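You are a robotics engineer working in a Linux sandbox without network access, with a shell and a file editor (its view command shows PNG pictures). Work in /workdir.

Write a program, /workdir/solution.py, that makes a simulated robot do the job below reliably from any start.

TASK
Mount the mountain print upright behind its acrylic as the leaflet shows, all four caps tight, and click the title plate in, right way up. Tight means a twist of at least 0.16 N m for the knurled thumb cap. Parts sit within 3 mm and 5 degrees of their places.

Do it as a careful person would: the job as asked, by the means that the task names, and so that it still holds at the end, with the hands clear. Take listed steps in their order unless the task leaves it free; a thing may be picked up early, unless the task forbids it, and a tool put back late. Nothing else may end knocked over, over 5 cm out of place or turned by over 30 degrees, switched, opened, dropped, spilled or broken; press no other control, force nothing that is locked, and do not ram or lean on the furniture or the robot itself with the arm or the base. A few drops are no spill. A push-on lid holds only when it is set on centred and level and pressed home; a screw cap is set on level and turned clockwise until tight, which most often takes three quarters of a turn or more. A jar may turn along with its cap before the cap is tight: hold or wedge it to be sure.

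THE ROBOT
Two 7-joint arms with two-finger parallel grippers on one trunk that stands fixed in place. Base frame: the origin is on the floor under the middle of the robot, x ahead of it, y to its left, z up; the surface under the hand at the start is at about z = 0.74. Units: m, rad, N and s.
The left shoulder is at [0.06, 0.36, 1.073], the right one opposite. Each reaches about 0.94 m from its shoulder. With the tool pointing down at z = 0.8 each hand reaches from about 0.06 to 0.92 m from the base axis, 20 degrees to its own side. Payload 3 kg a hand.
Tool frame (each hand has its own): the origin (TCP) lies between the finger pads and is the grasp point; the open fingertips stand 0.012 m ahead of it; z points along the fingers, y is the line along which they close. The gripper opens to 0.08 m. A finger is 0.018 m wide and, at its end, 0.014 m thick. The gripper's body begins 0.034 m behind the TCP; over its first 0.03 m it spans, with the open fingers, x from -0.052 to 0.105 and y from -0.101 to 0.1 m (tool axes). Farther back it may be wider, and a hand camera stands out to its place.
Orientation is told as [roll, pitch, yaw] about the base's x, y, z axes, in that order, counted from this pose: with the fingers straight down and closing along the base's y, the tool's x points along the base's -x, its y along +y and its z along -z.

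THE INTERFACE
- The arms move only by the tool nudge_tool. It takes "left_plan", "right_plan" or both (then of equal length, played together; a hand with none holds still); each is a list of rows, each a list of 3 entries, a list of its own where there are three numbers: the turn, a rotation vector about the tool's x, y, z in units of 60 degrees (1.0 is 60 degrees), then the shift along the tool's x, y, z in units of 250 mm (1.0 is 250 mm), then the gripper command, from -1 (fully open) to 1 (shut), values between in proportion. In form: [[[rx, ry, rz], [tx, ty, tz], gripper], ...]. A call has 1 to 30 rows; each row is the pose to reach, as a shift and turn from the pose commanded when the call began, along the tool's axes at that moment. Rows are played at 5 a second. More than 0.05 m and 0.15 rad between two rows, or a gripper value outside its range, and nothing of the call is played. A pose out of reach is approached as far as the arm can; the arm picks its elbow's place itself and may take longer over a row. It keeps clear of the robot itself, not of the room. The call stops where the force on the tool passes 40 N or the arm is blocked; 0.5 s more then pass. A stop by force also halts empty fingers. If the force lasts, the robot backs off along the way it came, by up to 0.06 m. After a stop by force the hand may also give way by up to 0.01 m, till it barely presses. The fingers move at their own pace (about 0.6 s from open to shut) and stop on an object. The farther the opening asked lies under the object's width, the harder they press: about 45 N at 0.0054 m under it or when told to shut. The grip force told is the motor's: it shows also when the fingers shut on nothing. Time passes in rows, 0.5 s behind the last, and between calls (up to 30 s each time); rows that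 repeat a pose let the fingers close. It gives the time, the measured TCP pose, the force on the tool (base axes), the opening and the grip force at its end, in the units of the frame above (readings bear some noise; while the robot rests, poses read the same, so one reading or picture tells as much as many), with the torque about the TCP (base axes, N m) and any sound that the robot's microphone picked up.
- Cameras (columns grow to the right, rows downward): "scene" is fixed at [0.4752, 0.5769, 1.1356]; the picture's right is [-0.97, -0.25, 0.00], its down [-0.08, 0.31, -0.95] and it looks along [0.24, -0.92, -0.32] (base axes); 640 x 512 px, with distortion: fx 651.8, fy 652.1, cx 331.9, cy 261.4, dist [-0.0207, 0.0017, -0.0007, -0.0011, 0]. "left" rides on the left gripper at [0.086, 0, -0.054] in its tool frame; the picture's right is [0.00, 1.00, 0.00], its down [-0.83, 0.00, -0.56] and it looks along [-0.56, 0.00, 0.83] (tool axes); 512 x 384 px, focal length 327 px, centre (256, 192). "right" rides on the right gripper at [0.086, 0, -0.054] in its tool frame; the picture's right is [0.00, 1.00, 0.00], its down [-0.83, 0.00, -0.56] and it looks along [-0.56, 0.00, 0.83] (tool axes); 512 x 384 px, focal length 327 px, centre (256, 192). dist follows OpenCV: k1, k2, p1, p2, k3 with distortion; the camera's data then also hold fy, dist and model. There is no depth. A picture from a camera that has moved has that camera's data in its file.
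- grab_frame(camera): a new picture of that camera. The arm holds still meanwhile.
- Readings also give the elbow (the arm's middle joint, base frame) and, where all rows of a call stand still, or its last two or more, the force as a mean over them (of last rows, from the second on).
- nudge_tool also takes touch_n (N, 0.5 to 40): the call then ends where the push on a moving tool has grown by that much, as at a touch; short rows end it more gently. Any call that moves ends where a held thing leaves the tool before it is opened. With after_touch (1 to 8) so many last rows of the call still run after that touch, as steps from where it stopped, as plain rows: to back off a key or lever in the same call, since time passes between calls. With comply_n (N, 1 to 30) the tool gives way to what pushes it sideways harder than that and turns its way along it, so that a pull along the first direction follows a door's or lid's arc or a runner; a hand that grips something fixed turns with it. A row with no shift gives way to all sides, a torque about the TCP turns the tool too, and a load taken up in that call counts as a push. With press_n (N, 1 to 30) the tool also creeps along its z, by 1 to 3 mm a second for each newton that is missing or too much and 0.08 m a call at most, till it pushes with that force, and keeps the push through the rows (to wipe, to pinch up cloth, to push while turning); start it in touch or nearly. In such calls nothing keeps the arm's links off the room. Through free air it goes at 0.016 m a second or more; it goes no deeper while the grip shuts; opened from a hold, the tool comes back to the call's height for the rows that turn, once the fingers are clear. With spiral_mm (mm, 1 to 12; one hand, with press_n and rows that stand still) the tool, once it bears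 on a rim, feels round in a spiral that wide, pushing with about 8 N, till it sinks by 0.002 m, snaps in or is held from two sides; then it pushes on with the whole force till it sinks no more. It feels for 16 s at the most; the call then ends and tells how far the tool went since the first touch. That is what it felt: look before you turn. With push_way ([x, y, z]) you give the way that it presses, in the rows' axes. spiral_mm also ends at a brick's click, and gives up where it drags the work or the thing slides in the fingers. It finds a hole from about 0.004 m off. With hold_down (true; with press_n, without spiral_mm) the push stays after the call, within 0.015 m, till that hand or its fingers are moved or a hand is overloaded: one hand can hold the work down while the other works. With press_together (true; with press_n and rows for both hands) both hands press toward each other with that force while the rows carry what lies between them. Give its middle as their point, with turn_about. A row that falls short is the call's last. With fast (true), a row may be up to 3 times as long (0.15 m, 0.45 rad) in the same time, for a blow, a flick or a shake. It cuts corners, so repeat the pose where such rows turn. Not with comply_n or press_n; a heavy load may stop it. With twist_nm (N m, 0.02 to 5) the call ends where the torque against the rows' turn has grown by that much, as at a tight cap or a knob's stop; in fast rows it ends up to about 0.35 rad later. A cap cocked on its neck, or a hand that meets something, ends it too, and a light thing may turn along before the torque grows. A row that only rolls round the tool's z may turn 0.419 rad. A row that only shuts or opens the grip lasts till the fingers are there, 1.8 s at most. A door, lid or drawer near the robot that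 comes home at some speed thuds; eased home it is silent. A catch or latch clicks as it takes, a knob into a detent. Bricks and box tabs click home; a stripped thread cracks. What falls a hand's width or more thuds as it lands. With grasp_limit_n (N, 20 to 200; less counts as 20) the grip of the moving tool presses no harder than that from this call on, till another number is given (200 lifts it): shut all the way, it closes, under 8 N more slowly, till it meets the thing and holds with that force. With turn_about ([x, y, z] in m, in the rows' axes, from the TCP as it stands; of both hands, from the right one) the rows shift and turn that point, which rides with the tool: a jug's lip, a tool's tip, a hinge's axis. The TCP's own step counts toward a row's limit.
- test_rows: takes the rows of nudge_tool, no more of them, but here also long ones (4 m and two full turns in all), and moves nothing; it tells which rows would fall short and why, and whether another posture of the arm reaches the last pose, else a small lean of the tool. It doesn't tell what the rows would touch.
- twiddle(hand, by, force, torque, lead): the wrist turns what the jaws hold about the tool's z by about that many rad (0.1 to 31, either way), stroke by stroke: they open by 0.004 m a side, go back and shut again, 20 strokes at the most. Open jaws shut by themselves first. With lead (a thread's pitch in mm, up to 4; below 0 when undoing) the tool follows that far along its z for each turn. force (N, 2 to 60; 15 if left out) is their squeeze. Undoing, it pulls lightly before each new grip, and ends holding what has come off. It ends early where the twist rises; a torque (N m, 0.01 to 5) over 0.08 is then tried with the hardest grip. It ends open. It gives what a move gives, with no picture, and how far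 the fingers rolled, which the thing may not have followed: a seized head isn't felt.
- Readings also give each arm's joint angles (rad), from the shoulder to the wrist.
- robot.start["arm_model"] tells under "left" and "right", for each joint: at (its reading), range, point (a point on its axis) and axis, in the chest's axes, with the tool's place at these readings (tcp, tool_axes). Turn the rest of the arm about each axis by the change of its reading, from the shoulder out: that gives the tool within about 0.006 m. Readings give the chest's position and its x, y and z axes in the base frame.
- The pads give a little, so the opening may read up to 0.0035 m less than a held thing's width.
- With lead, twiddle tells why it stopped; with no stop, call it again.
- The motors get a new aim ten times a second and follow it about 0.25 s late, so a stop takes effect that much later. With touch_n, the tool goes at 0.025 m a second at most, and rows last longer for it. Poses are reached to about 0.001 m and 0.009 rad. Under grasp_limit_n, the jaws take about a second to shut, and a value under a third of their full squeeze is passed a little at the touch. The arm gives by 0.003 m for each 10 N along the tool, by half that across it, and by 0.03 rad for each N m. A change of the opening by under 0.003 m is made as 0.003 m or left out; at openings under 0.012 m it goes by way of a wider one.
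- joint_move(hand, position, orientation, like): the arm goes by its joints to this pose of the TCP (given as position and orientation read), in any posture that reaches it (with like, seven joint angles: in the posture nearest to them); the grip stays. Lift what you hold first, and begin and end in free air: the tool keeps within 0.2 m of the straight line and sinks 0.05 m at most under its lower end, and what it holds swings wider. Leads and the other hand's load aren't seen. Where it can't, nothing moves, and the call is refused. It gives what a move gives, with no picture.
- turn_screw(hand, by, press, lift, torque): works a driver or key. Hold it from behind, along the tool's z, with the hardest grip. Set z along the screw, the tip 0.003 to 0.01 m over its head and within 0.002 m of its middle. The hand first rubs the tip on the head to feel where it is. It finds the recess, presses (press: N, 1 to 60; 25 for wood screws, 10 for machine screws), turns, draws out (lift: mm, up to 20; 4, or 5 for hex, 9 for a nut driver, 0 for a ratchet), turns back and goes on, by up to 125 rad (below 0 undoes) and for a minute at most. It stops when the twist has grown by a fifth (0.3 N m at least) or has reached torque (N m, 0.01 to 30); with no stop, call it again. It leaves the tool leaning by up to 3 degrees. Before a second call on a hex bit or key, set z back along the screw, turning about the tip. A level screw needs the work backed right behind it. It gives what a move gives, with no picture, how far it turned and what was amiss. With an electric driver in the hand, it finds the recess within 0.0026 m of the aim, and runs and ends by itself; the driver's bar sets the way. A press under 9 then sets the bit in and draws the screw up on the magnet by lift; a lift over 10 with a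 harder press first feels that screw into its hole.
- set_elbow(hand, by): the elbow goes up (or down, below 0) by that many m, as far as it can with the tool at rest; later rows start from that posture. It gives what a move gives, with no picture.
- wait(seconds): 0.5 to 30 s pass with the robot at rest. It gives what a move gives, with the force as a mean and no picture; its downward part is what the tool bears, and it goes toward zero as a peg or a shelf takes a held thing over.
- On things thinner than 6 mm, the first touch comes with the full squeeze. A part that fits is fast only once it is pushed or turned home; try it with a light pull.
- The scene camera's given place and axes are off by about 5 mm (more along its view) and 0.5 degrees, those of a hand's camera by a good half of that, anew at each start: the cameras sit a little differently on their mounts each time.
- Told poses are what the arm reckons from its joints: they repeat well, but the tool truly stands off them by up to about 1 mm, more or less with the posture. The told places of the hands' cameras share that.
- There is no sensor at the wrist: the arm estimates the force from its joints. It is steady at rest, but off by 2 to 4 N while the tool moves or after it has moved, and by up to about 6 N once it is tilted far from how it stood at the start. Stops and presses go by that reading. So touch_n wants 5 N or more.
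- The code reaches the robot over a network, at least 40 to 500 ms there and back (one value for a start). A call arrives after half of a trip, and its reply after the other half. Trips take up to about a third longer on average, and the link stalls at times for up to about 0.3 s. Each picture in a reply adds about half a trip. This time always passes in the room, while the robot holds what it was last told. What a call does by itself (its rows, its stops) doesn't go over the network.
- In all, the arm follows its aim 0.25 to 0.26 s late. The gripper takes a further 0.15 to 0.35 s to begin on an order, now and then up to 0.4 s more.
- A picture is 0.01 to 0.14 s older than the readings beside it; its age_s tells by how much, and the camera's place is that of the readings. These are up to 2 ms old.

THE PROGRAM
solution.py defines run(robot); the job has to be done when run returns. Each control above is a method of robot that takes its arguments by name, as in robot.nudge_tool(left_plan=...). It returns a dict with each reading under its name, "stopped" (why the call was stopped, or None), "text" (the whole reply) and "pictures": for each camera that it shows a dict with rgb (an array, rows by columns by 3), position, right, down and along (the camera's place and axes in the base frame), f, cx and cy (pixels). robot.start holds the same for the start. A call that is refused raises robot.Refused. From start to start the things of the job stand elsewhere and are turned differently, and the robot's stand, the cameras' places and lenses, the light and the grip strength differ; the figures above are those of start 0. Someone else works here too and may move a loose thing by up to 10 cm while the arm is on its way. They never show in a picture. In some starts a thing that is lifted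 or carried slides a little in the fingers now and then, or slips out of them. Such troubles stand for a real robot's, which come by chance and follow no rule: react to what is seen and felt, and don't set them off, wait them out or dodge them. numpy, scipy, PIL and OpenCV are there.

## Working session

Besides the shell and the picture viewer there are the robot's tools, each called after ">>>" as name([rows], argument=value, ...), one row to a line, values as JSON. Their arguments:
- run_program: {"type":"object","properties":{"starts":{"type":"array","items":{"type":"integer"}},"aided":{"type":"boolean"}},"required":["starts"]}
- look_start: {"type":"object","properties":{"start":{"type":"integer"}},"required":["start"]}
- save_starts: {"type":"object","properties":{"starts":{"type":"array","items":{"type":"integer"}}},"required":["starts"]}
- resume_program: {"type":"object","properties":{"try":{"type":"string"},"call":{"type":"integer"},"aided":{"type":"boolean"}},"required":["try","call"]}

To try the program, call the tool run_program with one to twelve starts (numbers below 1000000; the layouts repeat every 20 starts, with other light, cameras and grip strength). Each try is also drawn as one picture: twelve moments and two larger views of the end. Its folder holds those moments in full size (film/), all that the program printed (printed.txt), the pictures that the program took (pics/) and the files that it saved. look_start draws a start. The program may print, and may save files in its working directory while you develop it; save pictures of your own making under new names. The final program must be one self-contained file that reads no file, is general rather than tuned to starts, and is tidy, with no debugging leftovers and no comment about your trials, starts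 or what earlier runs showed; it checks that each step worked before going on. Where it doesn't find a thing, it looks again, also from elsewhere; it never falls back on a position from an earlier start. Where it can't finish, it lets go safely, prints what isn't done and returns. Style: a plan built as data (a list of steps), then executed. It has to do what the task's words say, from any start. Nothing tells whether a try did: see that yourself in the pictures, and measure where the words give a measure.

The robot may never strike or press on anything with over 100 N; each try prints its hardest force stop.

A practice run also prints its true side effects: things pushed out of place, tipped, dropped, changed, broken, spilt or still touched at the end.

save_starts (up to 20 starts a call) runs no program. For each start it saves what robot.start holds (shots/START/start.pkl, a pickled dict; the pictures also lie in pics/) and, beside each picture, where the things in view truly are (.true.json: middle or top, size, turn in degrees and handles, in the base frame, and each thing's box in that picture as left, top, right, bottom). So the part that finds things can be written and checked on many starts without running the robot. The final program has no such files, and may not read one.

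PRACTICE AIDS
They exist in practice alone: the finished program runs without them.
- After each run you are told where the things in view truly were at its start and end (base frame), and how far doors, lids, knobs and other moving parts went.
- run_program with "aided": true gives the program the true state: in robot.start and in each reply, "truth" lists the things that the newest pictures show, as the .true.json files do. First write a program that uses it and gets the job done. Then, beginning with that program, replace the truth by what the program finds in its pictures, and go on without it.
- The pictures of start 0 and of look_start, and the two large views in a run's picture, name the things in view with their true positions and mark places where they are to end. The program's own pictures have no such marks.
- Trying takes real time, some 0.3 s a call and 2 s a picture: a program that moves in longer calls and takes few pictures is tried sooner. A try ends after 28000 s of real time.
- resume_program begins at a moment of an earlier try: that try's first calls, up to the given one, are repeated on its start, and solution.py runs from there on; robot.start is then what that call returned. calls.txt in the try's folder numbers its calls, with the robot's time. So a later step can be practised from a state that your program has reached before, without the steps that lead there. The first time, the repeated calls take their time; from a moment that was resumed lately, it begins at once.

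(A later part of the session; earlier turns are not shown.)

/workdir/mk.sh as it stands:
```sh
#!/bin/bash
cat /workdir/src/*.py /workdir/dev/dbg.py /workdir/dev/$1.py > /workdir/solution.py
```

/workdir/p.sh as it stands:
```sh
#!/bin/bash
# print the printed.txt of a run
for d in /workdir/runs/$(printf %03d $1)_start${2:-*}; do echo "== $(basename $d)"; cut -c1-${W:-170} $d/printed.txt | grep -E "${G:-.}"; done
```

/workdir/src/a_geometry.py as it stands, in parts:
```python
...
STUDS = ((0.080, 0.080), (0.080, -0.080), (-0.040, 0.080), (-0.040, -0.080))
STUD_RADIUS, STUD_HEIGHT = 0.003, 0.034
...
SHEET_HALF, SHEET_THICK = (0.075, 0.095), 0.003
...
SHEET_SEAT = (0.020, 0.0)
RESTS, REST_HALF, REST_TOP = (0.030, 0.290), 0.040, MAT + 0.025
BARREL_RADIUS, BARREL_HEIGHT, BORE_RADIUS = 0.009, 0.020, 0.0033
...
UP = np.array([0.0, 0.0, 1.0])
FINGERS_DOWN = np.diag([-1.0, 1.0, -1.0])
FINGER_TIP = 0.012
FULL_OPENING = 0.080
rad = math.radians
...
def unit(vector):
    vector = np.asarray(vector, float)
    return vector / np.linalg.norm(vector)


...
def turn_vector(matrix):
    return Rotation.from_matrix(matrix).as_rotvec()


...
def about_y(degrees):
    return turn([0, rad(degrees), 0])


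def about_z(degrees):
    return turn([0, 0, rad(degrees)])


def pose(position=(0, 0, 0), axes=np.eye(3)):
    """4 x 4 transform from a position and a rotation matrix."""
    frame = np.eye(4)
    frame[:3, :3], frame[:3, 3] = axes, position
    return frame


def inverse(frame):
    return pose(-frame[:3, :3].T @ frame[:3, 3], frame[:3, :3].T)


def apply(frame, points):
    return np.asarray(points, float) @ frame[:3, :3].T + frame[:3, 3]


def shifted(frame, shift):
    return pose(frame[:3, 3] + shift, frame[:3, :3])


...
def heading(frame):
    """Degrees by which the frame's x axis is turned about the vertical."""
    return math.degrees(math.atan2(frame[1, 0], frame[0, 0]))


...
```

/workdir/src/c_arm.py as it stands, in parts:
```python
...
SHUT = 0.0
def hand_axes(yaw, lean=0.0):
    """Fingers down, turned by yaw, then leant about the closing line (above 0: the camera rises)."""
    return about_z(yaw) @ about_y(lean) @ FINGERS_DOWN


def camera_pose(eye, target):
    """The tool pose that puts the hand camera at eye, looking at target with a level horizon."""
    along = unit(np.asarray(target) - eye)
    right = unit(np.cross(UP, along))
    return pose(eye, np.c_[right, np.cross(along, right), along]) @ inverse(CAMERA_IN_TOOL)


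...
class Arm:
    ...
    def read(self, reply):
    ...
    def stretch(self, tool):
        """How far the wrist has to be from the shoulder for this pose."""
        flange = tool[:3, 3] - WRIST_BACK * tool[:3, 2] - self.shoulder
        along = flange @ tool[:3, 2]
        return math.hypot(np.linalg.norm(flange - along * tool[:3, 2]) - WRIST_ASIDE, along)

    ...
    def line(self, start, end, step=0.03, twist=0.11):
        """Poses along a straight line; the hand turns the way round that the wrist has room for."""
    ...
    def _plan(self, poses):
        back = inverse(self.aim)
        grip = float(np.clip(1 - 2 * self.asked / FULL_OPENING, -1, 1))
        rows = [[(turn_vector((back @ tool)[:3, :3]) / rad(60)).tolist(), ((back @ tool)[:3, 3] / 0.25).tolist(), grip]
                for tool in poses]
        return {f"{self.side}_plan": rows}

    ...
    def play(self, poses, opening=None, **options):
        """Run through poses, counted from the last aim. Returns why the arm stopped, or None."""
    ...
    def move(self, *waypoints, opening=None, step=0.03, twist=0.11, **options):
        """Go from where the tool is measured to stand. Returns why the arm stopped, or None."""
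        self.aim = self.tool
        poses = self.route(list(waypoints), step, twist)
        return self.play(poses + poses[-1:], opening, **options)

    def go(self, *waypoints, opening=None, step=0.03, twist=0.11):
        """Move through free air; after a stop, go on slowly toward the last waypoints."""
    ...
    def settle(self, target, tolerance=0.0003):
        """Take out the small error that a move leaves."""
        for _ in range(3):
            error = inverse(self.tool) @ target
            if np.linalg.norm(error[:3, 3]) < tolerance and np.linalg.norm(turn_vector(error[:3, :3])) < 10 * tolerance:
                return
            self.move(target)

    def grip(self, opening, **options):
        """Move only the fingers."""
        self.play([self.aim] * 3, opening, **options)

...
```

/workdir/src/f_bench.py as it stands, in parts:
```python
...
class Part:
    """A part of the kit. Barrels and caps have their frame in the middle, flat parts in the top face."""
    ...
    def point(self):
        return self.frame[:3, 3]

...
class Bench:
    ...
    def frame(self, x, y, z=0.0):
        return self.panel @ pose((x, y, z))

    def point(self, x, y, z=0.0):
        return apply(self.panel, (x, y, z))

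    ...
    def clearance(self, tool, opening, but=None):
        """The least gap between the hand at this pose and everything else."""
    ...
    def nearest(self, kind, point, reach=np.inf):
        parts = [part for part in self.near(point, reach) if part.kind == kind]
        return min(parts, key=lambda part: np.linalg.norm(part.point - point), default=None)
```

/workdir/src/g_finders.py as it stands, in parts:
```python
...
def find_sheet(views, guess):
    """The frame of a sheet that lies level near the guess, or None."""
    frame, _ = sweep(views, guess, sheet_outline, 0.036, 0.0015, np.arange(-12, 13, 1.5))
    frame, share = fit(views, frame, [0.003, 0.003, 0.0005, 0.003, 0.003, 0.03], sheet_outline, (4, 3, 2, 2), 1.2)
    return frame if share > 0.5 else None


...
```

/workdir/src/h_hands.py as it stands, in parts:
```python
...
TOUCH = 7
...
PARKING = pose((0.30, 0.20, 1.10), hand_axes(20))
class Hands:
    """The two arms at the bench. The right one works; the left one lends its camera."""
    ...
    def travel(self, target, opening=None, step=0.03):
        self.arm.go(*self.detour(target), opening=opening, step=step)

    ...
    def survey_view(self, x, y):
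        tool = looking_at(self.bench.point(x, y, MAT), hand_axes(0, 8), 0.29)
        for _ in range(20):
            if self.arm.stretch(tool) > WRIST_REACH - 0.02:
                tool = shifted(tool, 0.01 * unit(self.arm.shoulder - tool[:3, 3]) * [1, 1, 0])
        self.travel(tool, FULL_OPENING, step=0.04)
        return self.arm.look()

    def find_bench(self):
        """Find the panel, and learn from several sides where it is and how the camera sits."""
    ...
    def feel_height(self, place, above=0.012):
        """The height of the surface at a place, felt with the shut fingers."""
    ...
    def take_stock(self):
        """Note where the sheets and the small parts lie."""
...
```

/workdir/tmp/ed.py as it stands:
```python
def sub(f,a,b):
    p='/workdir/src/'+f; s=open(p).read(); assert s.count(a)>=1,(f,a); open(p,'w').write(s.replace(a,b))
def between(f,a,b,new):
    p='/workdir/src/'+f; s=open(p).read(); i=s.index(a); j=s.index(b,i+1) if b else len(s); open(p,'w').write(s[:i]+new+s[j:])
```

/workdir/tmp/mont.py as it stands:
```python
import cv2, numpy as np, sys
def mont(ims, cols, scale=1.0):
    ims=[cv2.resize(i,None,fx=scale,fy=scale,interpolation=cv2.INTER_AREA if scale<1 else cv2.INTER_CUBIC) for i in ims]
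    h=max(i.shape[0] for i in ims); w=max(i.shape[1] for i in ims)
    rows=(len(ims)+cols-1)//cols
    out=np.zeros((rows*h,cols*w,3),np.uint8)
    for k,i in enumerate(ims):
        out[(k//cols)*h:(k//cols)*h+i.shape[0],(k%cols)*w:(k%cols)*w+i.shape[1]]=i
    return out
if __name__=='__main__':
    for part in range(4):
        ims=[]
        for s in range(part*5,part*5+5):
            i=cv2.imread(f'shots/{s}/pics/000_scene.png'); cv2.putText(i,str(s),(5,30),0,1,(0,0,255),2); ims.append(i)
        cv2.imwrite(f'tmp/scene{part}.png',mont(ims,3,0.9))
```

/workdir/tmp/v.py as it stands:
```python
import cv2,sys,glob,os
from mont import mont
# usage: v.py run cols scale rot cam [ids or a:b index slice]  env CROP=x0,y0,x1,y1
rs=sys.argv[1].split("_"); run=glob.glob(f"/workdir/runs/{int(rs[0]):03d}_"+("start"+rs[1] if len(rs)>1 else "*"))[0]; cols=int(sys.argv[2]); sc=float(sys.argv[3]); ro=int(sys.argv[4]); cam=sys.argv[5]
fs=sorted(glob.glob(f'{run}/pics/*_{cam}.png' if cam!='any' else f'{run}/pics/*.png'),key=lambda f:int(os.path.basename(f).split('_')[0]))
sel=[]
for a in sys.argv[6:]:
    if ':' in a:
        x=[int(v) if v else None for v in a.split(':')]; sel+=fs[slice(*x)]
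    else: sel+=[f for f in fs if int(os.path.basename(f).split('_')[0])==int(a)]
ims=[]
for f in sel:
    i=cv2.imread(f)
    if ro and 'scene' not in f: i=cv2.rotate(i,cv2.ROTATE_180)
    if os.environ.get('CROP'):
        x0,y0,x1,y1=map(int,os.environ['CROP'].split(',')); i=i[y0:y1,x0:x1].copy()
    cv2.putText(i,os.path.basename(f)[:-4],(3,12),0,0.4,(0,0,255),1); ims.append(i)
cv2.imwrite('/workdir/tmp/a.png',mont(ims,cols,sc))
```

```bash
cd /workdir; cat > src/j_sheets.py <<'EOF'
# ---------------------------------------------------------------------------
# The print and the acrylic. The hand's body is too wide to come in level, so
# the pads take the near edge at a slant and roll flat as the edge rises.
# ---------------------------------------------------------------------------
BITE = 0.013
RAISED_TILT, CARRY_TILT, THREADING_TILT = 36, 25, 20
HOLE_X = STUDS[0][0] - SHEET_SEAT[0]


def pinch(sheet, wedge, skew):
    """Tool pose and opening with the sheet's near edge between pads that stand at a wedge angle to it."""
    depth = BITE * math.cos(rad(skew)) + 0.0085 * abs(math.sin(rad(skew)))
    opening = (SHEET_THICK + depth * math.sin(rad(wedge))) / math.cos(rad(wedge))
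    pads = about_y(wedge)
    axes = pads @ about_z(skew) @ about_y(-90) @ about_z(-math.copysign(90, skew)) @ FINGERS_DOWN
    edge = np.array([-SHEET_HALF[0], 0, -SHEET_THICK])
    return sheet @ pose(edge + pads[:, 2] * opening / 2 + axes[:, 2] * (BITE - FINGER_TIP), axes), opening


def tipped(sheet, hinge, degrees):
    """A sheet with its near edge raised about a line across it."""
    return sheet @ pose(hinge, about_y(degrees)) @ pose(-np.asarray(hinge))


def take_sheet(hands, part, wedge, skew):
    arm, bench = hands.arm, hands.bench
    sheet = part.frame
    grasp, opening = pinch(sheet, wedge, skew)
    before = shifted(grasp, -0.025 * sheet[:3, 0])
    debug('room', bench.clearance(grasp, opening + 0.012, part), bench.clearance(before, opening + 0.012, part))
    hands.travel(shifted(before, UP * 0.03), opening + 0.012)
    arm.move(before, step=0.01)
    arm.settle(before)
    stopped = arm.move(grasp, step=0.005, touch_n=TOUCH + 3)
    debug('in', stopped, (arm.tool - grasp)[:3, 3] * 1000)
    arm.grip(SHUT, grasp_limit_n=20)
    debug('shut', arm.opening, opening)
    hinge = (apply(inverse(sheet), bench.point(RESTS[0] + REST_HALF, 0))[0], 0, -SHEET_THICK)
    shares = np.linspace(0, 1, 26)[1:]
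    poses = [pinch(tipped(sheet, hinge, RAISED_TILT * s), wedge * (1 - s), skew)[0] for s in shares]
    debug('rooms', np.array([bench.clearance(p, pinch(sheet, wedge * (1 - s), skew)[1], part) for p, s in zip(poses, shares)][::3]))
    stopped = arm.play(poses)
    arm.grip(SHUT, grasp_limit_n=200)
    debug('raised', stopped, arm.opening, arm.force)
    bench.loose.remove(part)
    return inverse(pinch(np.eye(4), 0, skew)[0])


def over_far_studs(bench, height, tilt):
    """A tilted sheet whose far holes are on the axes of their studs, at a height over the panel."""
    return tipped(bench.frame(*SHEET_SEAT, height + SHEET_THICK / 2), (HOLE_X, 0, -SHEET_THICK / 2), tilt)


def lay_sheet(hands, held, floor, wedge, skew):
    """Thread the far holes onto their studs, lower the near edge and let go."""
    arm, bench = hands.arm, hands.bench
    correction = inverse(pinch(np.eye(4), 0, skew)[0] @ held)
    arm.move(over_far_studs(bench, STUD_HEIGHT + 0.004, CARRY_TILT) @ inverse(held), step=0.01)
    span = HOLE_X + SHEET_HALF[0]
    low = floor + SHEET_THICK / 2
    edge_heights = np.linspace(STUD_HEIGHT + span * math.sin(rad(CARRY_TILT)), STUD_HEIGHT + 0.002, 26)
    poses = []
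    for share, edge in zip(np.linspace(0, 1, 26), edge_heights):
        height = np.clip(edge - span * math.sin(rad(THREADING_TILT)), low, STUD_HEIGHT)
        tilt = math.degrees(math.asin((edge - height) / span))
        pads = CARRY_TILT + (wedge - CARRY_TILT) * share ** 0.9
        tool, opening = pinch(over_far_studs(bench, height, tilt) @ correction, pads - tilt, skew)
        poses.append(tool)
    arm.settle(shifted(poses[0], UP * 0.004), 0.0002)
    debug('rooms', np.array([bench.clearance(p, 0.02) for p in poses][::3]))
    arm.grip(SHUT, grasp_limit_n=20)
    for k in range(0, 26, 5):
        stopped = arm.play(poses[k:k + 5])
        spy(hands, k)
    arm.grip(opening + 0.012)
    spy(hands, 'open')
    back = shifted(arm.tool, -0.02 * bench.panel[:3, 0])
    arm.move(back, shifted(back, [-0.01, 0, 0.05]), step=0.005)
    spy(hands, 'back')


EOF
cat > dev/dbg.py <<'EOF'
np.set_printoptions(precision=3,suppress=True,linewidth=200)
def debug(*a): print(*[np.round(x,4) if isinstance(x,(float,np.floating)) else x for x in a])
def truth(robot,name,cam='scene'):
    t=robot.grab_frame(camera=cam).get('truth',[])
    return [(x['centre'],x['yaw'],x['tilt']) for x in t if x['name'].startswith(name)]
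SPY={'name':'mount','cam':'left'}
def spy(h,tag):
    debug('  spy',tag,truth(h.robot,SPY['name'],SPY['cam']),h.arm.force,h.arm.opening)
EOF
cat > dev/s1.py <<'EOF'
def run(robot):
    h=Hands(robot); arm=h.arm
    h.find_bench(); h.take_stock(); b=h.bench
    debug('panel',b.panel[:3,3],heading(b.panel),[p.kind[0] for p in b.loose])
    b.mounted+= [Part("barrel", b.frame(*s, BARREL_HEIGHT / 2)) for s in STUDS]
    b.loose=[p for p in b.loose if p.kind!='barrel']
    for kind,name,wedge,skew,floor in (('print','mount',62,-25,0.020),('acrylic','acry',68,25,0.023)):
        SPY['name']=name
        part=b.nearest(kind,b.point(0,0))
        v=h.survey_view(*apply(inverse(b.panel),part.point)[:2])
        part.frame=find_sheet([v],part.frame)
        debug(kind,part.point,heading(part.frame),truth(robot,name,'right'))
        held=take_sheet(h,part,wedge,skew)
        hover=over_far_studs(b,STUD_HEIGHT+0.02,CARRY_TILT)
        y=apply(inverse(b.panel),part.point)[1]
        arm.move(shifted(arm.tool,UP*0.03),shifted(hover,b.panel[:3,1]*y)@inverse(held),step=0.01,twist=0.05)
        arm.move(hover@inverse(held),step=0.02)
        arm.settle(hover@inverse(held))
        eye=b.point(0.0,0.27,0.23)
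        while h.helper.stretch(camera_pose(eye,b.point(0.03,0,0.04)))>0.70: eye=eye+0.005*unit(h.helper.shoulder-eye)
        debug('eye',eye)
        h.helper.go(shifted(camera_pose(eye,b.point(0.03,0,0.04)),[0,0.1,0.05]),camera_pose(eye,b.point(0.03,0,0.04)))
        t=truth(robot,name,'left'); mid=arm.tool@held@pose((0,0,-0.0015))
        debug('hover',t,mid[:3,3],heading(mid),arm.opening)
        lay_sheet(h,held,floor,64,skew)
        h.helper.go(PARKING)
        debug('height',h.feel_height(b.frame(*SHEET_SEAT,floor+0.01),0.02)-b.panel[2,3])
EOF
./mk.sh s1
```

```text
(no output)
```

>>> resume_program(try="013_start2", call=146, aided=true)

```text
start 2: the program crashed; ended at 331 s after 74 calls; force stops 0; side effects: none; picture: runs/014_start2/film.png
truly, at the start (base frame, m): spacer barrel middle [0.561, 0.038, 0.759], turned 176.0 degrees; spacer barrel middle [0.729, -0.166, 0.759], turned 126.0 degrees; spacer barrel middle [0.529, -0.143, 0.75], turned -172.0 degrees; spacer barrel middle [0.666, 0.087, 0.759], turned -52.0 degrees; mountain print middle [0.755, -0.037, 0.775], turned -90.0 degrees; acrylic cover middle [0.755, -0.617, 0.775], turned -90.0 degrees; knurled thumb cap middle [0.613, -0.522, 0.755], turned 129.0 degrees; knurled thumb cap middle [0.595, -0.587, 0.755], turned -90.0 degrees; knurled thumb cap middle [0.595, -0.647, 0.755], turned -90.0 degrees; knurled thumb cap middle [0.595, -0.707, 0.755], turned -90.0 degrees; title plate middle [0.57, -0.327, 0.759], turned -90.0 degrees; standoff job board middle [0.705, -0.327, 0.757], turned -90.0 degrees; studded oak panel middle [0.725, -0.327, 0.775], turned -90.0 degrees
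truly, at the end (base frame, m): spacer barrel middle [0.684, -0.247, 0.777], turned 144.0 degrees; spacer barrel middle [0.805, -0.247, 0.777], turned 112.0 degrees; spacer barrel middle [0.805, -0.407, 0.777], turned 162.0 degrees; spacer barrel middle [0.685, -0.407, 0.777], turned -82.0 degrees; mountain print middle [0.767, -0.036, 0.775], turned -90.0 degrees; acrylic cover middle [0.755, -0.617, 0.775], turned -90.0 degrees; knurled thumb cap middle [0.613, -0.522, 0.755], turned 129.0 degrees; knurled thumb cap middle [0.595, -0.587, 0.755], turned -90.0 degrees; knurled thumb cap middle [0.595, -0.647, 0.755], turned -90.0 degrees; knurled thumb cap middle [0.595, -0.707, 0.755], turned -90.0 degrees; title plate middle [0.57, -0.327, 0.759], turned -90.0 degrees; studded oak panel middle [0.725, -0.327, 0.775], turned -90.0 degrees; standoff job board middle [0.705, -0.327, 0.757], turned -90.0 degrees; leaflet middle [1.006, -0.298, 0.873], turned -92.0 degrees
feel 0.7675 [ 0.2 -0.1  1.6]
rise 2.7847
panel [ 0.724 -0.325  0.767] -0.1534 ['p', 'a', 'c', 'c', 'c', 'c', 't']
print [ 0.754 -0.035  0.778] -0.2584 [([0.755, -0.037, 0.775], -90.0, 0)]
room -0.0031 0.0041
in None [ 0.312  0.165 -0.122]
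shut 0.029 0.0353
rooms [-0.003 -0.002  0.     0.003  0.006  0.011  0.016  0.023  0.025]
raised None 0.0 [-0.7  2.5  1.8]
eye [ 0.708 -0.045  0.999]
hover [([0.767, -0.036, 0.775], -90.0, 0)] [ 0.75  -0.325  0.846] 0.2627 0.0
rooms [0.008 0.01  0.014 0.018 0.015 0.013 0.013 0.014 0.015]
  spy 0 [([0.767, -0.036, 0.775], -90.0, 0)] [0.8 1.8 1.9] 0.0
  spy 5 [([0.767, -0.036, 0.775], -90.0, 0)] [-0.4  2.6  2.1] 0.0
  spy 10 [([0.767, -0.036, 0.775], -90.0, 0)] [-1.1  2.   1.2] 0.0
  spy 15 [([0.767, -0.036, 0.775], -90.0, 0)] [-1.   2.6  1.7] 0.0
  spy 20 [([0.767, -0.036, 0.775], -90.0, 0)] [0.2 0.7 0.5] 0.0
  spy 25 [([0.767, -0.036, 0.775], -90.0, 0)] [-0.3  1.3  0.4] 0.0
  spy open [([0.767, -0.036, 0.775], -90.0, 0)] [-0.9  1.6  0.3] 0.0421
  spy back [([0.767, -0.036, 0.775], -90.0, 0)] [-0.3  1.9  0.3] 0.0421
Traceback (most recent call last):
  File "solution.py", line 1419, in run
    debug('height',h.feel_height(b.frame(*SHEET_SEAT,floor+0.01),0.02)-b.panel[2,3])
                   ~~~~~~~~~~~~~^^^^^^^^^^^^^^^^^^^^^^^^^^^^^^^^^^^^^^
  File "solution.py", line 1054, in feel_height
    raise Trouble("the fingers met nothing where a surface should be")
<run_path>.Trouble: the fingers met nothing where a surface should be
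```

```bash
cd /workdir; for r in 7 8 9; do W=200 ./p.sh $r | head -24; done; ls runs/014_start2/film; tail -32 runs/014_start2/calls.txt | head -20
```

```text
== 007_start7
STOP stopped in row 9 (right hand): the force on the tool changed by as much as was asked; the commanded pose now lies on the row's line, as far along as the tool got
[ 0.7051 -0.037   0.7906] [-0.1 -0.5  1.1]
touched [([0.705, -0.037, 0.775], -90.0, 0)]
dragged -10 [([0.705, -0.037, 0.775], -90.0, 0)]
[ 0.  -0.2  0.6]
start th 50 d 0.012 rows 2 [([0.705, -0.037, 0.775], -90.0, 0)]
 under [([0.705, -0.037, 0.775], -90.0, 0)]
 up 8 [([0.705, -0.037, 0.777], -90.0, 2)]
 up 8 [([0.706, -0.037, 0.78], -90.0, 6)]
 up 8 [([0.71, -0.037, 0.78], -90.0, 7)]
 waited [([0.711, -0.037, 0.78], -90.0, 7)]
 down [([0.711, -0.037, 0.775], -90.0, 0)]
start th 50 d 0.012 rows 16 [([0.704, -0.037, 0.775], -90.0, 0)]
 under [([0.704, -0.037, 0.775], -90.0, 0)]
 up 8 [([0.704, -0.036, 0.777], -90.0, 2)]
 up 8 [([0.706, -0.036, 0.779], -90.0, 6)]
 up 8 [([0.711, -0.036, 0.775], -90.0, 0)]
 waited [([0.711, -0.036, 0.775], -90.0, 0)]
 down [([0.711, -0.036, 0.775], -90.0, 0)]
start th 44 d 0.007 rows 8 [([0.704, -0.037, 0.775], -90.0, 0)]
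 under [([0.704, -0.037, 0.775], -90.0, 0)]
 up 8 [([0.709, -0.037, 0.775], -90.0, 0)]
 up 8 [([0.709, -0.037, 0.775], -90.0, 0)]
== 008_start7
touched [([0.705, -0.037, 0.775], -90.0, 0)] [ 0.6 -1.4  7.1] 0.0
dragged +10 [([0.715, -0.036, 0.775], -90.0, 0)] [-3.3 -0.3  7.3] 0.0
deeper [([0.715, -0.036, 0.775], -90.0, 0)] [-4.3 -0.8 11.6] 0.0
dragged -10 [([0.707, -0.036, 0.775], -90.0, 0)] [ 2.9 -1.8 10.9] 0.0
before [([0.706, -0.037, 0.775], -90.0, 0)] [-1.3  0.1  1.6] 0.034
near [([0.706, -0.037, 0.775], -90.0, 0)] [-1.6 -1.1  1.1] 0.034
== 009_start7
before [([0.705, -0.037, 0.775], -90.0, 0)] [-1.8 -1.3  1. ] 0.047 0.1 [ 0.0001 -0.0005 -0.0001]
in [([0.705, -0.037, 0.775], -90.0, 0)] [-1.2 -1.5  1.4] 0.047 0.0 [ 0.0002 -0.0005 -0.0006]
shut [([0.706, -0.036, 0.777], -90.0, 2)] [-1.1 -1.6  5.4] 0.0329 17.1 [0.0008 0.0001 0.0021]
s0 [([0.709, -0.036, 0.78], -90.0, 7)] [-1.2 -1.2  3.7] 0.0186 17.5 [0.0005 0.0001 0.001 ]
s1 [([0.71, -0.036, 0.785], -90.0, 14)] [ 0.7 -1.8  2.5] 0.0127 18.1 [ 0.0001 -0.0001  0.0002]
s2 [([0.711, -0.036, 0.789], -90.0, 22)] [-1.  -1.2  2.6] 0.0084 17.2 [ 0.0004 -0.0004  0.    ]
s3 [([0.714, -0.036, 0.793], -90.0, 29)] [-0.2 -1.3  1.8] 0.005 17.9 [ 0.0009 -0.0002  0.0005]
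s4 [([0.716, -0.036, 0.797], -90.0, 36)] [-0.5 -1.3  0.5] 0.0028 16.5 [ 0.0006 -0.0007 -0.0006]
hard [([0.716, -0.036, 0.797], -90.0, 36)] [-0.2 -1.4  0.8] 0.0027 30.8 [ 0.0008 -0.0008 -0.0006]
lifted [([0.715, -0.036, 0.847], -90.0, 36)] [-0.3 -1.6  0.7] 0.0027 31.6 [ 0.0001 -0.0008 -0.0002]
26 [([0.723, -0.036, 0.858], -90.0, 26)] [ 0.8 -2.   0.7] 0.0027 30.6 [ 0.0003 -0.001   0.    ]
carried [([0.713, -0.326, 0.866], -90.0, 26)] [-1.3 -1.4  0.4] 0.0027 31.0 [-0.0004 -0.0009  0.    ]
[ 0.021  0.305  0.148  2.33  -2.253  0.815  0.909]
00_0s.png
01_19s.png
02_50s.png
03_70s.png
04_87s.png
05_110s.png
06_137s.png
07_167s.png
08_198s.png
09_240s.png
10_296s.png
11_331s.png
189 282.1 s nudge_tool
190 284.5 s nudge_tool
191 288.3 s nudge_tool
192 289.3 s nudge_tool
193 290.3 s nudge_tool
194 291.3 s nudge_tool
195 296.3 s nudge_tool
196 296.4 s grab_frame
197 297.7 s nudge_tool
198 298.7 s nudge_tool
199 299.7 s nudge_tool
200 300.7 s nudge_tool
201 301.9 s nudge_tool
202 303.5 s nudge_tool
203 303.6 s grab_frame
204 305.3 s nudge_tool
205 305.4 s grab_frame
206 307.0 s nudge_tool
207 307.1 s grab_frame
208 308.8 s nudge_tool
```

```bash
cd /workdir; python3 - <<'EOF'
import sys; sys.path.insert(0,'tmp')
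from ed import *
sub('g_finders.py','[0.003, 0.003, 0.0005, 0.003, 0.003, 0.03], sheet_outline','[0.003, 0.003, 0, 0, 0, 0.03], sheet_outline')
EOF
cat > dev/s2.py <<'EOF'
def run(robot):
    h=Hands(robot); arm=h.arm
    h.find_bench(); b=h.bench
    skew=-25; name='mount'
    guess=b.frame(RESTS[0],RESTS[1],REST_TOP+SHEET_THICK)
    for wedge,limit,rate in ((62,20,0.6),(62,200,0.6),(62,200,1.5),(62,30,1.0),(68,200,1.0),(62,20,1.5)):
        v=h.survey_view(RESTS[0]-0.02,RESTS[1])
        sheet=find_sheet([v],guess)
        dx=sheet[0,3]-guess[0,3]
        if abs(dx)>0.006:
            h.travel(pose(sheet[:3,3]+UP*0.03,hand_axes(0)),0.06)
            arm.move(pose(sheet[:3,3]+UP*0.0105,hand_axes(0)),step=0.005)
            arm.move(shifted(arm.tool,[-dx*1.2,0,0]),step=0.003); arm.move(shifted(arm.tool,UP*0.03))
            sheet=find_sheet([h.survey_view(RESTS[0]-0.02,RESTS[1])],guess)
        debug('==',wedge,limit,rate,sheet[:3,3],heading(sheet),truth(robot,name,'right'))
        grasp, opening = pinch(sheet, wedge, skew)
        before = shifted(grasp, -0.025 * sheet[:3, 0])
        h.travel(shifted(before, UP * 0.03), opening + 0.010)
        arm.move(before, step=0.01); arm.settle(before)
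        stopped = arm.move(grasp, step=0.005, touch_n=TOUCH + 3)
        arm.grip(SHUT, grasp_limit_n=20); w0=arm.opening
        arm.grip(SHUT, grasp_limit_n=limit); w1=arm.opening
        hinge = (apply(inverse(sheet), b.point(RESTS[0] + REST_HALF, 0))[0], 0, -SHEET_THICK)
        ms=np.linspace(wedge,0,200); ws=np.array([pinch(sheet,m,skew)[1] for m in ms])
        cost=(ws[0]-ws)*1000/rate+(wedge-ms)/6
        ms=np.interp(np.linspace(0,cost[-1],int(cost[-1])+2),cost,ms)
        poses=[pinch(tipped(sheet,hinge,36*(1-m/wedge)),m,skew)[0] for m in ms]
        log=[]
        for part in np.array_split(np.arange(1,len(poses)),3):
            arm.play([poses[k] for k in part]); log.append((round(arm.opening*1000,1),round(pinch(sheet,ms[part[-1]],skew)[1]*1000,1)))
        arm.grip(SHUT, grasp_limit_n=200)
        mid=tipped(sheet,hinge,36)@pose((0,0,-0.0015))
        debug('  ',stopped,opening,w0,w1,log,arm.opening,truth(robot,name,'scene'),mid[:3,3])
        if arm.opening>0.001:
            arm.grip(SHUT, grasp_limit_n=20)
            st=arm.play(poses[::-1][1::2]+[poses[0]])
            debug('   back',st,arm.opening,arm.force,truth(robot,name,'scene'))
            arm.grip(opening+0.008)
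            arm.move(before,step=0.005)
        arm.move(shifted(before,UP*0.06),step=0.01)
EOF
./mk.sh s2
```

```text
(no output)
```

>>> resume_program(try="013_start2", call=146, aided=true)

```text
start 2: the program ran to its end; ended at 537 s after 151 calls; force stops 0; side effects: none; picture: runs/015_start2/film.png
truly, at the start (base frame, m): spacer barrel middle [0.561, 0.038, 0.759], turned 176.0 degrees; spacer barrel middle [0.729, -0.166, 0.759], turned 126.0 degrees; spacer barrel middle [0.529, -0.143, 0.75], turned -172.0 degrees; spacer barrel middle [0.666, 0.087, 0.759], turned -52.0 degrees; mountain print middle [0.755, -0.037, 0.775], turned -90.0 degrees; acrylic cover middle [0.755, -0.617, 0.775], turned -90.0 degrees; knurled thumb cap middle [0.613, -0.522, 0.755], turned 129.0 degrees; knurled thumb cap middle [0.595, -0.587, 0.755], turned -90.0 degrees; knurled thumb cap middle [0.595, -0.647, 0.755], turned -90.0 degrees; knurled thumb cap middle [0.595, -0.707, 0.755], turned -90.0 degrees; title plate middle [0.57, -0.327, 0.759], turned -90.0 degrees; standoff job board middle [0.705, -0.327, 0.757], turned -90.0 degrees; studded oak panel middle [0.725, -0.327, 0.775], turned -90.0 degrees
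truly, at the end (base frame, m): spacer barrel middle [0.684, -0.247, 0.777], turned 144.0 degrees; spacer barrel middle [0.805, -0.407, 0.777], turned 162.0 degrees; mountain print middle [0.76, -0.023, 0.775], turned -84.0 degrees; knurled thumb cap middle [0.595, -0.587, 0.755], turned -90.0 degrees; knurled thumb cap middle [0.595, -0.647, 0.755], turned -90.0 degrees; knurled thumb cap middle [0.595, -0.707, 0.755], turned -90.0 degrees; title plate middle [0.57, -0.327, 0.759], turned -90.0 degrees; studded oak panel middle [0.725, -0.327, 0.775], turned -90.0 degrees; standoff job board middle [0.705, -0.327, 0.757], turned -90.0 degrees; leaflet middle [1.006, -0.298, 0.873], turned -92.0 degrees
feel 0.7674 [0.5 0.2 1.6]
rise 3.1197
== 62 20 0.6 [ 0.754 -0.035  0.777] -0.1543 [([0.755, -0.037, 0.775], -90.0, 0)]
   None 0.0353 0.0294 0.0294 [(19.3, 23.4), (10.3, 12.4), (2.8, 3.0)] 0.0025 [([0.764, -0.036, 0.799], -90.0, 36)] [ 0.763 -0.035  0.8  ]
   back None 0.0122 [-3.1  0.1 10.3] [([0.769, -0.034, 0.775], -89.0, 0)]
== 62 200 0.6 [ 0.755 -0.032  0.777] 1.0479 [([0.756, -0.034, 0.775], -89.0, 0)]
   None 0.0353 0.029 0.0246 [(17.3, 23.4), (9.2, 12.4), (2.5, 3.0)] 0.0025 [([0.765, -0.033, 0.797], -88.0, 35)] [ 0.762 -0.032  0.796]
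   back None 0.0129 [-3.2  0.7  9.8] [([0.77, -0.032, 0.775], -88.0, 0)]
== 62 200 1.5 [ 0.755 -0.031  0.777] 1.7534 [([0.756, -0.032, 0.775], -88.0, 0)]
   None 0.0353 0.0301 0.026 [(17.5, 22.2), (9.2, 11.2), (2.8, 3.0)] 0.0028 [([0.765, -0.031, 0.796], -87.0, 33)] [ 0.762 -0.031  0.793]
   back None 0.014 [-3.   0.7  8.7] [([0.769, -0.03, 0.775], -88.0, 0)]
== 62 30 1.0 [ 0.755 -0.029  0.777] 2.1373 [([0.756, -0.031, 0.775], -88.0, 0)]
   None 0.0353 0.0301 0.0285 [(19.1, 22.5), (10.6, 12.0), (3.0, 3.0)] 0.0028 [([0.765, -0.029, 0.796], -87.0, 33)] [ 0.761 -0.029  0.792]
   back None 0.0133 [-4.1  0.3 10.8] [([0.769, -0.027, 0.775], -87.0, 0)]
== 68 200 1.0 [ 0.755 -0.027  0.777] 2.9645 [([0.755, -0.028, 0.775], -87.0, 0)]
   None 0.0461 0.035 0.029 [(20.9, 29.1), (11.5, 14.8), (2.8, 3.0)] 0.0028 [([0.765, -0.027, 0.795], -87.0, 32)] [ 0.76  -0.027  0.79 ]
   back None 0.0122 [-4.1  1.1 10.2] [([0.775, -0.024, 0.775], -86.0, 0)]
== 62 20 1.5 [ 0.76  -0.024  0.777] 4.5445 [([0.761, -0.025, 0.775], -85.0, 0)]
   None 0.0353 0.0297 0.0297 [(20.5, 22.2), (11.7, 11.2), (4.4, 3.0)] 0.0032 [([0.769, -0.023, 0.791], -84.0, 29)] [ 0.763 -0.024  0.782]
   back None 0.0133 [-1.6  1.7  8.3] [([0.775, -0.022, 0.775], -84.0, 0)]
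```

```bash
cd /workdir; W=220 ./p.sh 15
```

```text
== 015_start2
feel 0.7674 [0.5 0.2 1.6]
rise 3.1197
== 62 20 0.6 [ 0.754 -0.035  0.777] -0.1543 [([0.755, -0.037, 0.775], -90.0, 0)]
   None 0.0353 0.0294 0.0294 [(19.3, 23.4), (10.3, 12.4), (2.8, 3.0)] 0.0025 [([0.764, -0.036, 0.799], -90.0, 36)] [ 0.763 -0.035  0.8  ]
   back None 0.0122 [-3.1  0.1 10.3] [([0.769, -0.034, 0.775], -89.0, 0)]
== 62 200 0.6 [ 0.755 -0.032  0.777] 1.0479 [([0.756, -0.034, 0.775], -89.0, 0)]
   None 0.0353 0.029 0.0246 [(17.3, 23.4), (9.2, 12.4), (2.5, 3.0)] 0.0025 [([0.765, -0.033, 0.797], -88.0, 35)] [ 0.762 -0.032  0.796]
   back None 0.0129 [-3.2  0.7  9.8] [([0.77, -0.032, 0.775], -88.0, 0)]
== 62 200 1.5 [ 0.755 -0.031  0.777] 1.7534 [([0.756, -0.032, 0.775], -88.0, 0)]
   None 0.0353 0.0301 0.026 [(17.5, 22.2), (9.2, 11.2), (2.8, 3.0)] 0.0028 [([0.765, -0.031, 0.796], -87.0, 33)] [ 0.762 -0.031  0.793]
   back None 0.014 [-3.   0.7  8.7] [([0.769, -0.03, 0.775], -88.0, 0)]
== 62 30 1.0 [ 0.755 -0.029  0.777] 2.1373 [([0.756, -0.031, 0.775], -88.0, 0)]
   None 0.0353 0.0301 0.0285 [(19.1, 22.5), (10.6, 12.0), (3.0, 3.0)] 0.0028 [([0.765, -0.029, 0.796], -87.0, 33)] [ 0.761 -0.029  0.792]
   back None 0.0133 [-4.1  0.3 10.8] [([0.769, -0.027, 0.775], -87.0, 0)]
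== 68 200 1.0 [ 0.755 -0.027  0.777] 2.9645 [([0.755, -0.028, 0.775], -87.0, 0)]
   None 0.0461 0.035 0.029 [(20.9, 29.1), (11.5, 14.8), (2.8, 3.0)] 0.0028 [([0.765, -0.027, 0.795], -87.0, 32)] [ 0.76  -0.027  0.79 ]
   back None 0.0122 [-4.1  1.1 10.2] [([0.775, -0.024, 0.775], -86.0, 0)]
== 62 20 1.5 [ 0.76  -0.024  0.777] 4.5445 [([0.761, -0.025, 0.775], -85.0, 0)]
   None 0.0353 0.0297 0.0297 [(20.5, 22.2), (11.7, 11.2), (4.4, 3.0)] 0.0032 [([0.769, -0.023, 0.791], -84.0, 29)] [ 0.763 -0.024  0.782]
   back None 0.0133 [-1.6  1.7  8.3] [([0.775, -0.022, 0.775], -84.0, 0)]
```

```bash
cd /workdir
python3 - <<'EOF'
import sys; sys.path.insert(0,'tmp')
from ed import *
between('c_arm.py','    def _plan(self, poses):','    def can_pass','''    def _plan(self, poses, openings=None):
        back = inverse(self.aim)
        grips = np.clip(1 - 2 * np.broadcast_to(self.asked if openings is None else openings, len(poses)) / FULL_OPENING, -1, 1)
        rows = [[(turn_vector((back @ tool)[:3, :3]) / rad(60)).tolist(), ((back @ tool)[:3, 3] / 0.25).tolist(), float(grip)]
                for tool, grip in zip(poses, grips)]
        return {f"{self.side}_plan": rows}

''')
between('c_arm.py','    def play(self, poses','    def move(','''    def play(self, poses, opening=None, **options):
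        """Run through poses, counted from the last aim, with one opening or one for each.

        Returns why the arm stopped, or None.
        """
        openings = np.broadcast_to(self.asked if opening is None else opening, len(poses))
        self.asked = float(openings[-1])
        for first in range(0, len(poses), 30):
            part = poses[first:first + 30]
            stopped = self.read(self.robot.nudge_tool(**self._plan(part, openings[first:first + 30]), **options))
            if stopped:
                return stopped
            if "press_n" not in options and "comply_n" not in options:
                self.aim = part[-1]
        return None

''')
EOF
cat > src/j_sheets.py <<'EOF'
# ---------------------------------------------------------------------------
# The print and the acrylic. The hand's body is too wide to come in level, so
# the pads take the near edge at a slant and roll flat as the edge rises.
# ---------------------------------------------------------------------------
BITE = 0.013
RAISED_TILT, CARRY_TILT, THREADING_TILT, PARTING_TILT = 36, 25, 20, 42
HOLE_X = STUDS[0][0] - SHEET_SEAT[0]


def wedge_opening(wedge, skew):
    """The opening at which pads that stand at a wedge angle to a sheet both touch it."""
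    depth = BITE * math.cos(rad(skew)) + 0.0085 * abs(math.sin(rad(skew)))
    return (SHEET_THICK + depth * math.sin(rad(wedge))) / math.cos(rad(wedge))


def pinch(sheet, wedge, skew, opening=None):
    """The tool pose that has a sheet's near edge on the lower pad, at a wedge angle and turned by skew."""
    opening = wedge_opening(wedge, skew) if opening is None else opening
    pads = about_y(wedge)
    axes = pads @ about_z(skew) @ about_y(-90) @ about_z(-math.copysign(90, skew)) @ FINGERS_DOWN
    edge = np.array([-SHEET_HALF[0], 0, -SHEET_THICK])
    return sheet @ pose(edge + pads[:, 2] * opening / 2 + axes[:, 2] * (BITE - FINGER_TIP), axes)


def tipped(sheet, hinge, degrees):
    """A sheet with its near edge raised about a line across it."""
    return sheet @ pose(hinge, about_y(degrees)) @ pose(-np.asarray(hinge))


def take_sheet(hands, part, skew):
    arm, bench = hands.arm, hands.bench
    sheet = part.frame
    for wedge in range(62, 73, 2):
        grasp, opening = pinch(sheet, wedge, skew), wedge_opening(wedge, skew) + 0.010
        before = shifted(grasp, -0.025 * sheet[:3, 0])
        if min(bench.clearance(tool, opening, part) for tool in arm.line(before, grasp, 0.008)) > -0.0035:
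            break
    hands.travel(shifted(before, UP * 0.03), opening)
    arm.move(before, step=0.01)
    arm.settle(before)
    stopped = arm.move(grasp, step=0.005, touch_n=TOUCH + 3)
    arm.grip(SHUT, grasp_limit_n=20)
    debug('shut', wedge, stopped, arm.opening, opening - 0.01)
    rests_end = bench.point(RESTS[0] + REST_HALF, apply(inverse(bench.panel), part.point)[1])
    hinge = (apply(inverse(sheet), rests_end)[0], 0, -SHEET_THICK)
    wedges = [wedge]
    while wedges[-1] > 0:
        closing = wedge_opening(wedges[-1], skew) - wedge_opening(wedges[-1] - 1, skew)
        wedges.append(max(0.0, wedges[-1] - 0.0006 / closing))
    stopped = arm.play([pinch(tipped(sheet, hinge, RAISED_TILT * (1 - left / wedge)), left, skew) for left in wedges])
    arm.grip(SHUT, grasp_limit_n=200)
    debug('raised', stopped, arm.opening, arm.force)
    bench.loose.remove(part)
    return inverse(pinch(np.eye(4), 0, skew))


def over_far_studs(bench, height, tilt):
    """A tilted sheet whose far holes are on the axes of their studs, at a height over the panel."""
    return tipped(bench.frame(*SHEET_SEAT, height + SHEET_THICK / 2), (HOLE_X, 0, -SHEET_THICK / 2), tilt)


def lay_sheet(hands, held, floor, skew):
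    """Set the far holes on their studs, then let the near edge sink on the lower finger as the hand opens."""
    arm, bench = hands.arm, hands.bench
    correction = inverse(pinch(np.eye(4), 0, skew) @ held)
    span = HOLE_X + SHEET_HALF[0]
    shares = np.linspace(0, 1, 21)
    edges = STUD_HEIGHT + span * math.sin(rad(CARRY_TILT)) * (1 - shares)
    openings = np.interp(shares, (0, 0.6), (SHEET_THICK, FULL_OPENING))
    slopes = np.interp(shares, (0.6, 1), (CARRY_TILT, PARTING_TILT))
    poses = []
    for edge, opening, slope in zip(edges, openings, slopes):
        height = np.clip(edge - span * math.sin(rad(THREADING_TILT)), floor + SHEET_THICK / 2, STUD_HEIGHT)
        tilt = math.degrees(math.asin((edge - height) / span))
        poses.append(pinch(over_far_studs(bench, height, tilt) @ correction, slope - tilt, skew, opening))
    debug('rooms', np.array([bench.clearance(p, w) for p, w in zip(poses, openings)][::2]))
    arm.move(shifted(poses[0], UP * 0.004), step=0.005)
    arm.settle(shifted(poses[0], UP * 0.004), 0.0002)
    arm.move(poses[0])
    spy(hands, 'on tips')
    arm.play(poses[2:13], openings[2:13])
    spy(hands, 'open')
    arm.play(poses[13:], openings[13:])
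    spy(hands, 'low')
    back = shifted(arm.tool, -0.02 * bench.panel[:3, 0])
    arm.move(back, shifted(back, [-0.01, 0, 0.05]), step=0.004)
    spy(hands, 'back')


EOF
cat > dev/s1.py <<'EOF'
def run(robot):
    h=Hands(robot); arm=h.arm
    h.find_bench(); h.take_stock(); b=h.bench
    debug('panel',b.panel[:3,3],heading(b.panel),[p.kind[0] for p in b.loose])
    b.mounted+= [Part("barrel", b.frame(*s, BARREL_HEIGHT / 2)) for s in STUDS]
    b.loose=[p for p in b.loose if p.kind!='barrel']
    def eye_pose(x,y,z):
        eye=b.point(x,y,z)
        while h.helper.stretch(camera_pose(eye,b.point(0.02,0,0.04)))>0.70: eye=eye+0.005*unit(h.helper.shoulder-eye)
        return camera_pose(eye,b.point(0.02,0,0.04))
    for kind,name,skew,floor in (('print','mount',-25,0.020),('acrylic','acry',25,0.023)):
        SPY['name']=name
        part=b.nearest(kind,b.point(0,0))
        v=h.survey_view(*apply(inverse(b.panel),part.point)[:2])
        part.frame=find_sheet([v],part.frame)
        debug(kind,part.point,heading(part.frame),truth(robot,name,'right'))
        held=take_sheet(h,part,skew)
        hover=over_far_studs(b,STUD_HEIGHT+0.012,CARRY_TILT)
        y=apply(inverse(b.panel),part.point)[1]
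        arm.move(shifted(arm.tool,UP*0.03),shifted(hover,b.panel[:3,1]*y+UP*0.01)@inverse(held),step=0.01,twist=0.05)
        arm.move(shifted(hover,UP*0.01)@inverse(held),hover@inverse(held),step=0.02)
        arm.settle(hover@inverse(held))
        h.helper.go(shifted(eye_pose(0,0.27,0.23),[0,0.1,0.05]))
        for e in ((0.0,0.2,0.27),(0.08,0.27,0.16),(0.0,0.27,0.23)):
            h.helper.go(eye_pose(*e)); t=truth(robot,name,'left')
        mid=arm.tool@held@pose((0,0,-0.0015))
        debug('hover',t,mid[:3,3],heading(mid),arm.opening,'tool',arm.tool[:3].ravel().round(5).tolist())
        lay_sheet(h,held,floor,skew)
        h.helper.go(PARKING)
        debug('height',h.feel_height(b.frame(*SHEET_SEAT,floor+0.01),0.02)-b.panel[2,3])
EOF
./mk.sh s1
```

```text
(no output)
```

>>> resume_program(try="013_start2", call=146, aided=true)

```text
start 2: the program ran to its end; ended at 428 s after 114 calls; force stops 0; side effects: none; picture: runs/016_start2/film.png
truly, at the start (base frame, m): spacer barrel middle [0.561, 0.038, 0.759], turned 176.0 degrees; spacer barrel middle [0.729, -0.166, 0.759], turned 126.0 degrees; spacer barrel middle [0.529, -0.143, 0.75], turned -172.0 degrees; spacer barrel middle [0.666, 0.087, 0.759], turned -52.0 degrees; mountain print middle [0.755, -0.037, 0.775], turned -90.0 degrees; acrylic cover middle [0.755, -0.617, 0.775], turned -90.0 degrees; knurled thumb cap middle [0.613, -0.522, 0.755], turned 129.0 degrees; knurled thumb cap middle [0.595, -0.587, 0.755], turned -90.0 degrees; knurled thumb cap middle [0.595, -0.647, 0.755], turned -90.0 degrees; knurled thumb cap middle [0.595, -0.707, 0.755], turned -90.0 degrees; title plate middle [0.57, -0.327, 0.759], turned -90.0 degrees; standoff job board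 middle [0.705, -0.327, 0.757], turned -90.0 degrees; studded oak panel middle [0.725, -0.327, 0.775], turned -90.0 degrees
truly, at the end (base frame, m): spacer barrel middle [0.684, -0.247, 0.777], turned 144.0 degrees; spacer barrel middle [0.803, -0.247, 0.777], turned 112.0 degrees; spacer barrel middle [0.684, -0.407, 0.777], turned -82.0 degrees; mountain print middle [0.744, -0.326, 0.788], turned -90.0 degrees; acrylic cover middle [0.76, -0.327, 0.802], turned -92.0 degrees; knurled thumb cap middle [0.613, -0.522, 0.755], turned 129.0 degrees; knurled thumb cap middle [0.595, -0.587, 0.755], turned -90.0 degrees; knurled thumb cap middle [0.595, -0.647, 0.755], turned -90.0 degrees; knurled thumb cap middle [0.595, -0.707, 0.755], turned -90.0 degrees; title plate middle [0.57, -0.327, 0.759], turned -90.0 degrees; studded oak panel middle [0.724, -0.327, 0.775], turned -90.0 degrees; standoff job board middle [0.705, -0.327, 0.757], turned -90.0 degrees; leaflet middle [1.006, -0.298, 0.873], turned -92.0 degrees
feel 0.7673 [ 0.3 -0.4  1.6]
rise 2.6571
panel [ 0.724 -0.325  0.767] -0.1783 ['p', 'a', 'c', 'c', 'c', 'c', 't', 'b']
print [ 0.754 -0.035  0.777] -0.3052 [([0.755, -0.037, 0.775], -90.0, 0)]
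shut 62 None 0.0297 0.0353
raised None 0.0025 [0.9 2.3 0.5]
hover [([0.751, -0.326, 0.838], -90.0, 25)] [ 0.75  -0.326  0.839] -0.5396 0.0025 tool [-0.38997, -0.42297, 0.81794, 0.6829, -0.90267, 5e-05, -0.43034, -0.3255, 0.18198, -0.90614, -0.38183, 0.8702]
rooms [0.008 0.008 0.008 0.008 0.008 0.008 0.008 0.006 0.004 0.002 0.001]
  spy on tips [([0.751, -0.326, 0.827], -89.0, 24)] [0.6 2.6 0.5] 0.0025
  spy open [([0.747, -0.326, 0.805], -90.0, 14)] [-1.9  2.9 -0.4] 0.08
  spy low [([0.746, -0.326, 0.794], -90.0, 5)] [-0.7  3.1  0.4] 0.08
  spy back [([0.746, -0.326, 0.788], -90.0, 0)] [-0.8  1.9  0.8] 0.08
feel 0.7904 [-0.1  0.5  1.4]
height 0.0231
acrylic [ 0.755 -0.616  0.777] -0.2819 [([0.755, -0.617, 0.775], -90.0, 0)]
shut 68 None 0.0354 0.0461
raised stopped in row 13 (right hand): the arm was blocked (upper arm on something outside); the commanded pose is now the measured one 0.0025 [ 0.1  2.6 -1.5]
hover [([0.753, -0.328, 0.836], -91.0, 26)] [ 0.749 -0.326  0.839] -0.2218 0.0025 tool [-0.37931, 0.42272, 0.82306, 0.6818, 0.90778, -0.0021, 0.41944, -0.3252, 0.17903, 0.90626, -0.38294, 0.8703]
rooms [0.008 0.008 0.008 0.008 0.008 0.008 0.008 0.006 0.004 0.002 0.001]
  spy on tips [([0.754, -0.328, 0.826], -91.0, 24)] [1.3 2.3 0.4] 0.0025
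  spy open [([0.76, -0.327, 0.809], -92.0, 7)] [ 1.3  2.  -1. ] 0.08
  spy low [([0.761, -0.327, 0.802], -92.0, 0)] [ 3.2  1.7 15.8] 0.0782
  spy back [([0.76, -0.327, 0.802], -92.0, 0)] [ 0.6  1.8 -0.1] 0.0798
feel 0.8043 [-0.3  1.8  0.8]
height 0.037
```

```bash
cd /workdir; W=220 ./p.sh 16; python3 tmp/v.py 16 4 0.8 1 left 1:
```

```text
== 016_start2
feel 0.7673 [ 0.3 -0.4  1.6]
rise 2.6571
panel [ 0.724 -0.325  0.767] -0.1783 ['p', 'a', 'c', 'c', 'c', 'c', 't', 'b']
print [ 0.754 -0.035  0.777] -0.3052 [([0.755, -0.037, 0.775], -90.0, 0)]
shut 62 None 0.0297 0.0353
raised None 0.0025 [0.9 2.3 0.5]
hover [([0.751, -0.326, 0.838], -90.0, 25)] [ 0.75  -0.326  0.839] -0.5396 0.0025 tool [-0.38997, -0.42297, 0.81794, 0.6829, -0.90267, 5e-05, -0.43034, -0.3255, 0.18198, -0.90614, -0.38183, 0.8702]
rooms [0.008 0.008 0.008 0.008 0.008 0.008 0.008 0.006 0.004 0.002 0.001]
  spy on tips [([0.751, -0.326, 0.827], -89.0, 24)] [0.6 2.6 0.5] 0.0025
  spy open [([0.747, -0.326, 0.805], -90.0, 14)] [-1.9  2.9 -0.4] 0.08
  spy low [([0.746, -0.326, 0.794], -90.0, 5)] [-0.7  3.1  0.4] 0.08
  spy back [([0.746, -0.326, 0.788], -90.0, 0)] [-0.8  1.9  0.8] 0.08
feel 0.7904 [-0.1  0.5  1.4]
height 0.0231
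acrylic [ 0.755 -0.616  0.777] -0.2819 [([0.755, -0.617, 0.775], -90.0, 0)]
shut 68 None 0.0354 0.0461
raised stopped in row 13 (right hand): the arm was blocked (upper arm on something outside); the commanded pose is now the measured one 0.0025 [ 0.1  2.6 -1.5]
hover [([0.753, -0.328, 0.836], -91.0, 26)] [ 0.749 -0.326  0.839] -0.2218 0.0025 tool [-0.37931, 0.42272, 0.82306, 0.6818, 0.90778, -0.0021, 0.41944, -0.3252, 0.17903, 0.90626, -0.38294, 0.8703]
rooms [0.008 0.008 0.008 0.008 0.008 0.008 0.008 0.006 0.004 0.002 0.001]
  spy on tips [([0.754, -0.328, 0.826], -91.0, 24)] [1.3 2.3 0.4] 0.0025
  spy open [([0.76, -0.327, 0.809], -92.0, 7)] [ 1.3  2.  -1. ] 0.08
  spy low [([0.761, -0.327, 0.802], -92.0, 0)] [ 3.2  1.7 15.8] 0.0782
  spy back [([0.76, -0.327, 0.802], -92.0, 0)] [ 0.6  1.8 -0.1] 0.0798
feel 0.8043 [-0.3  1.8  0.8]
height 0.037
```

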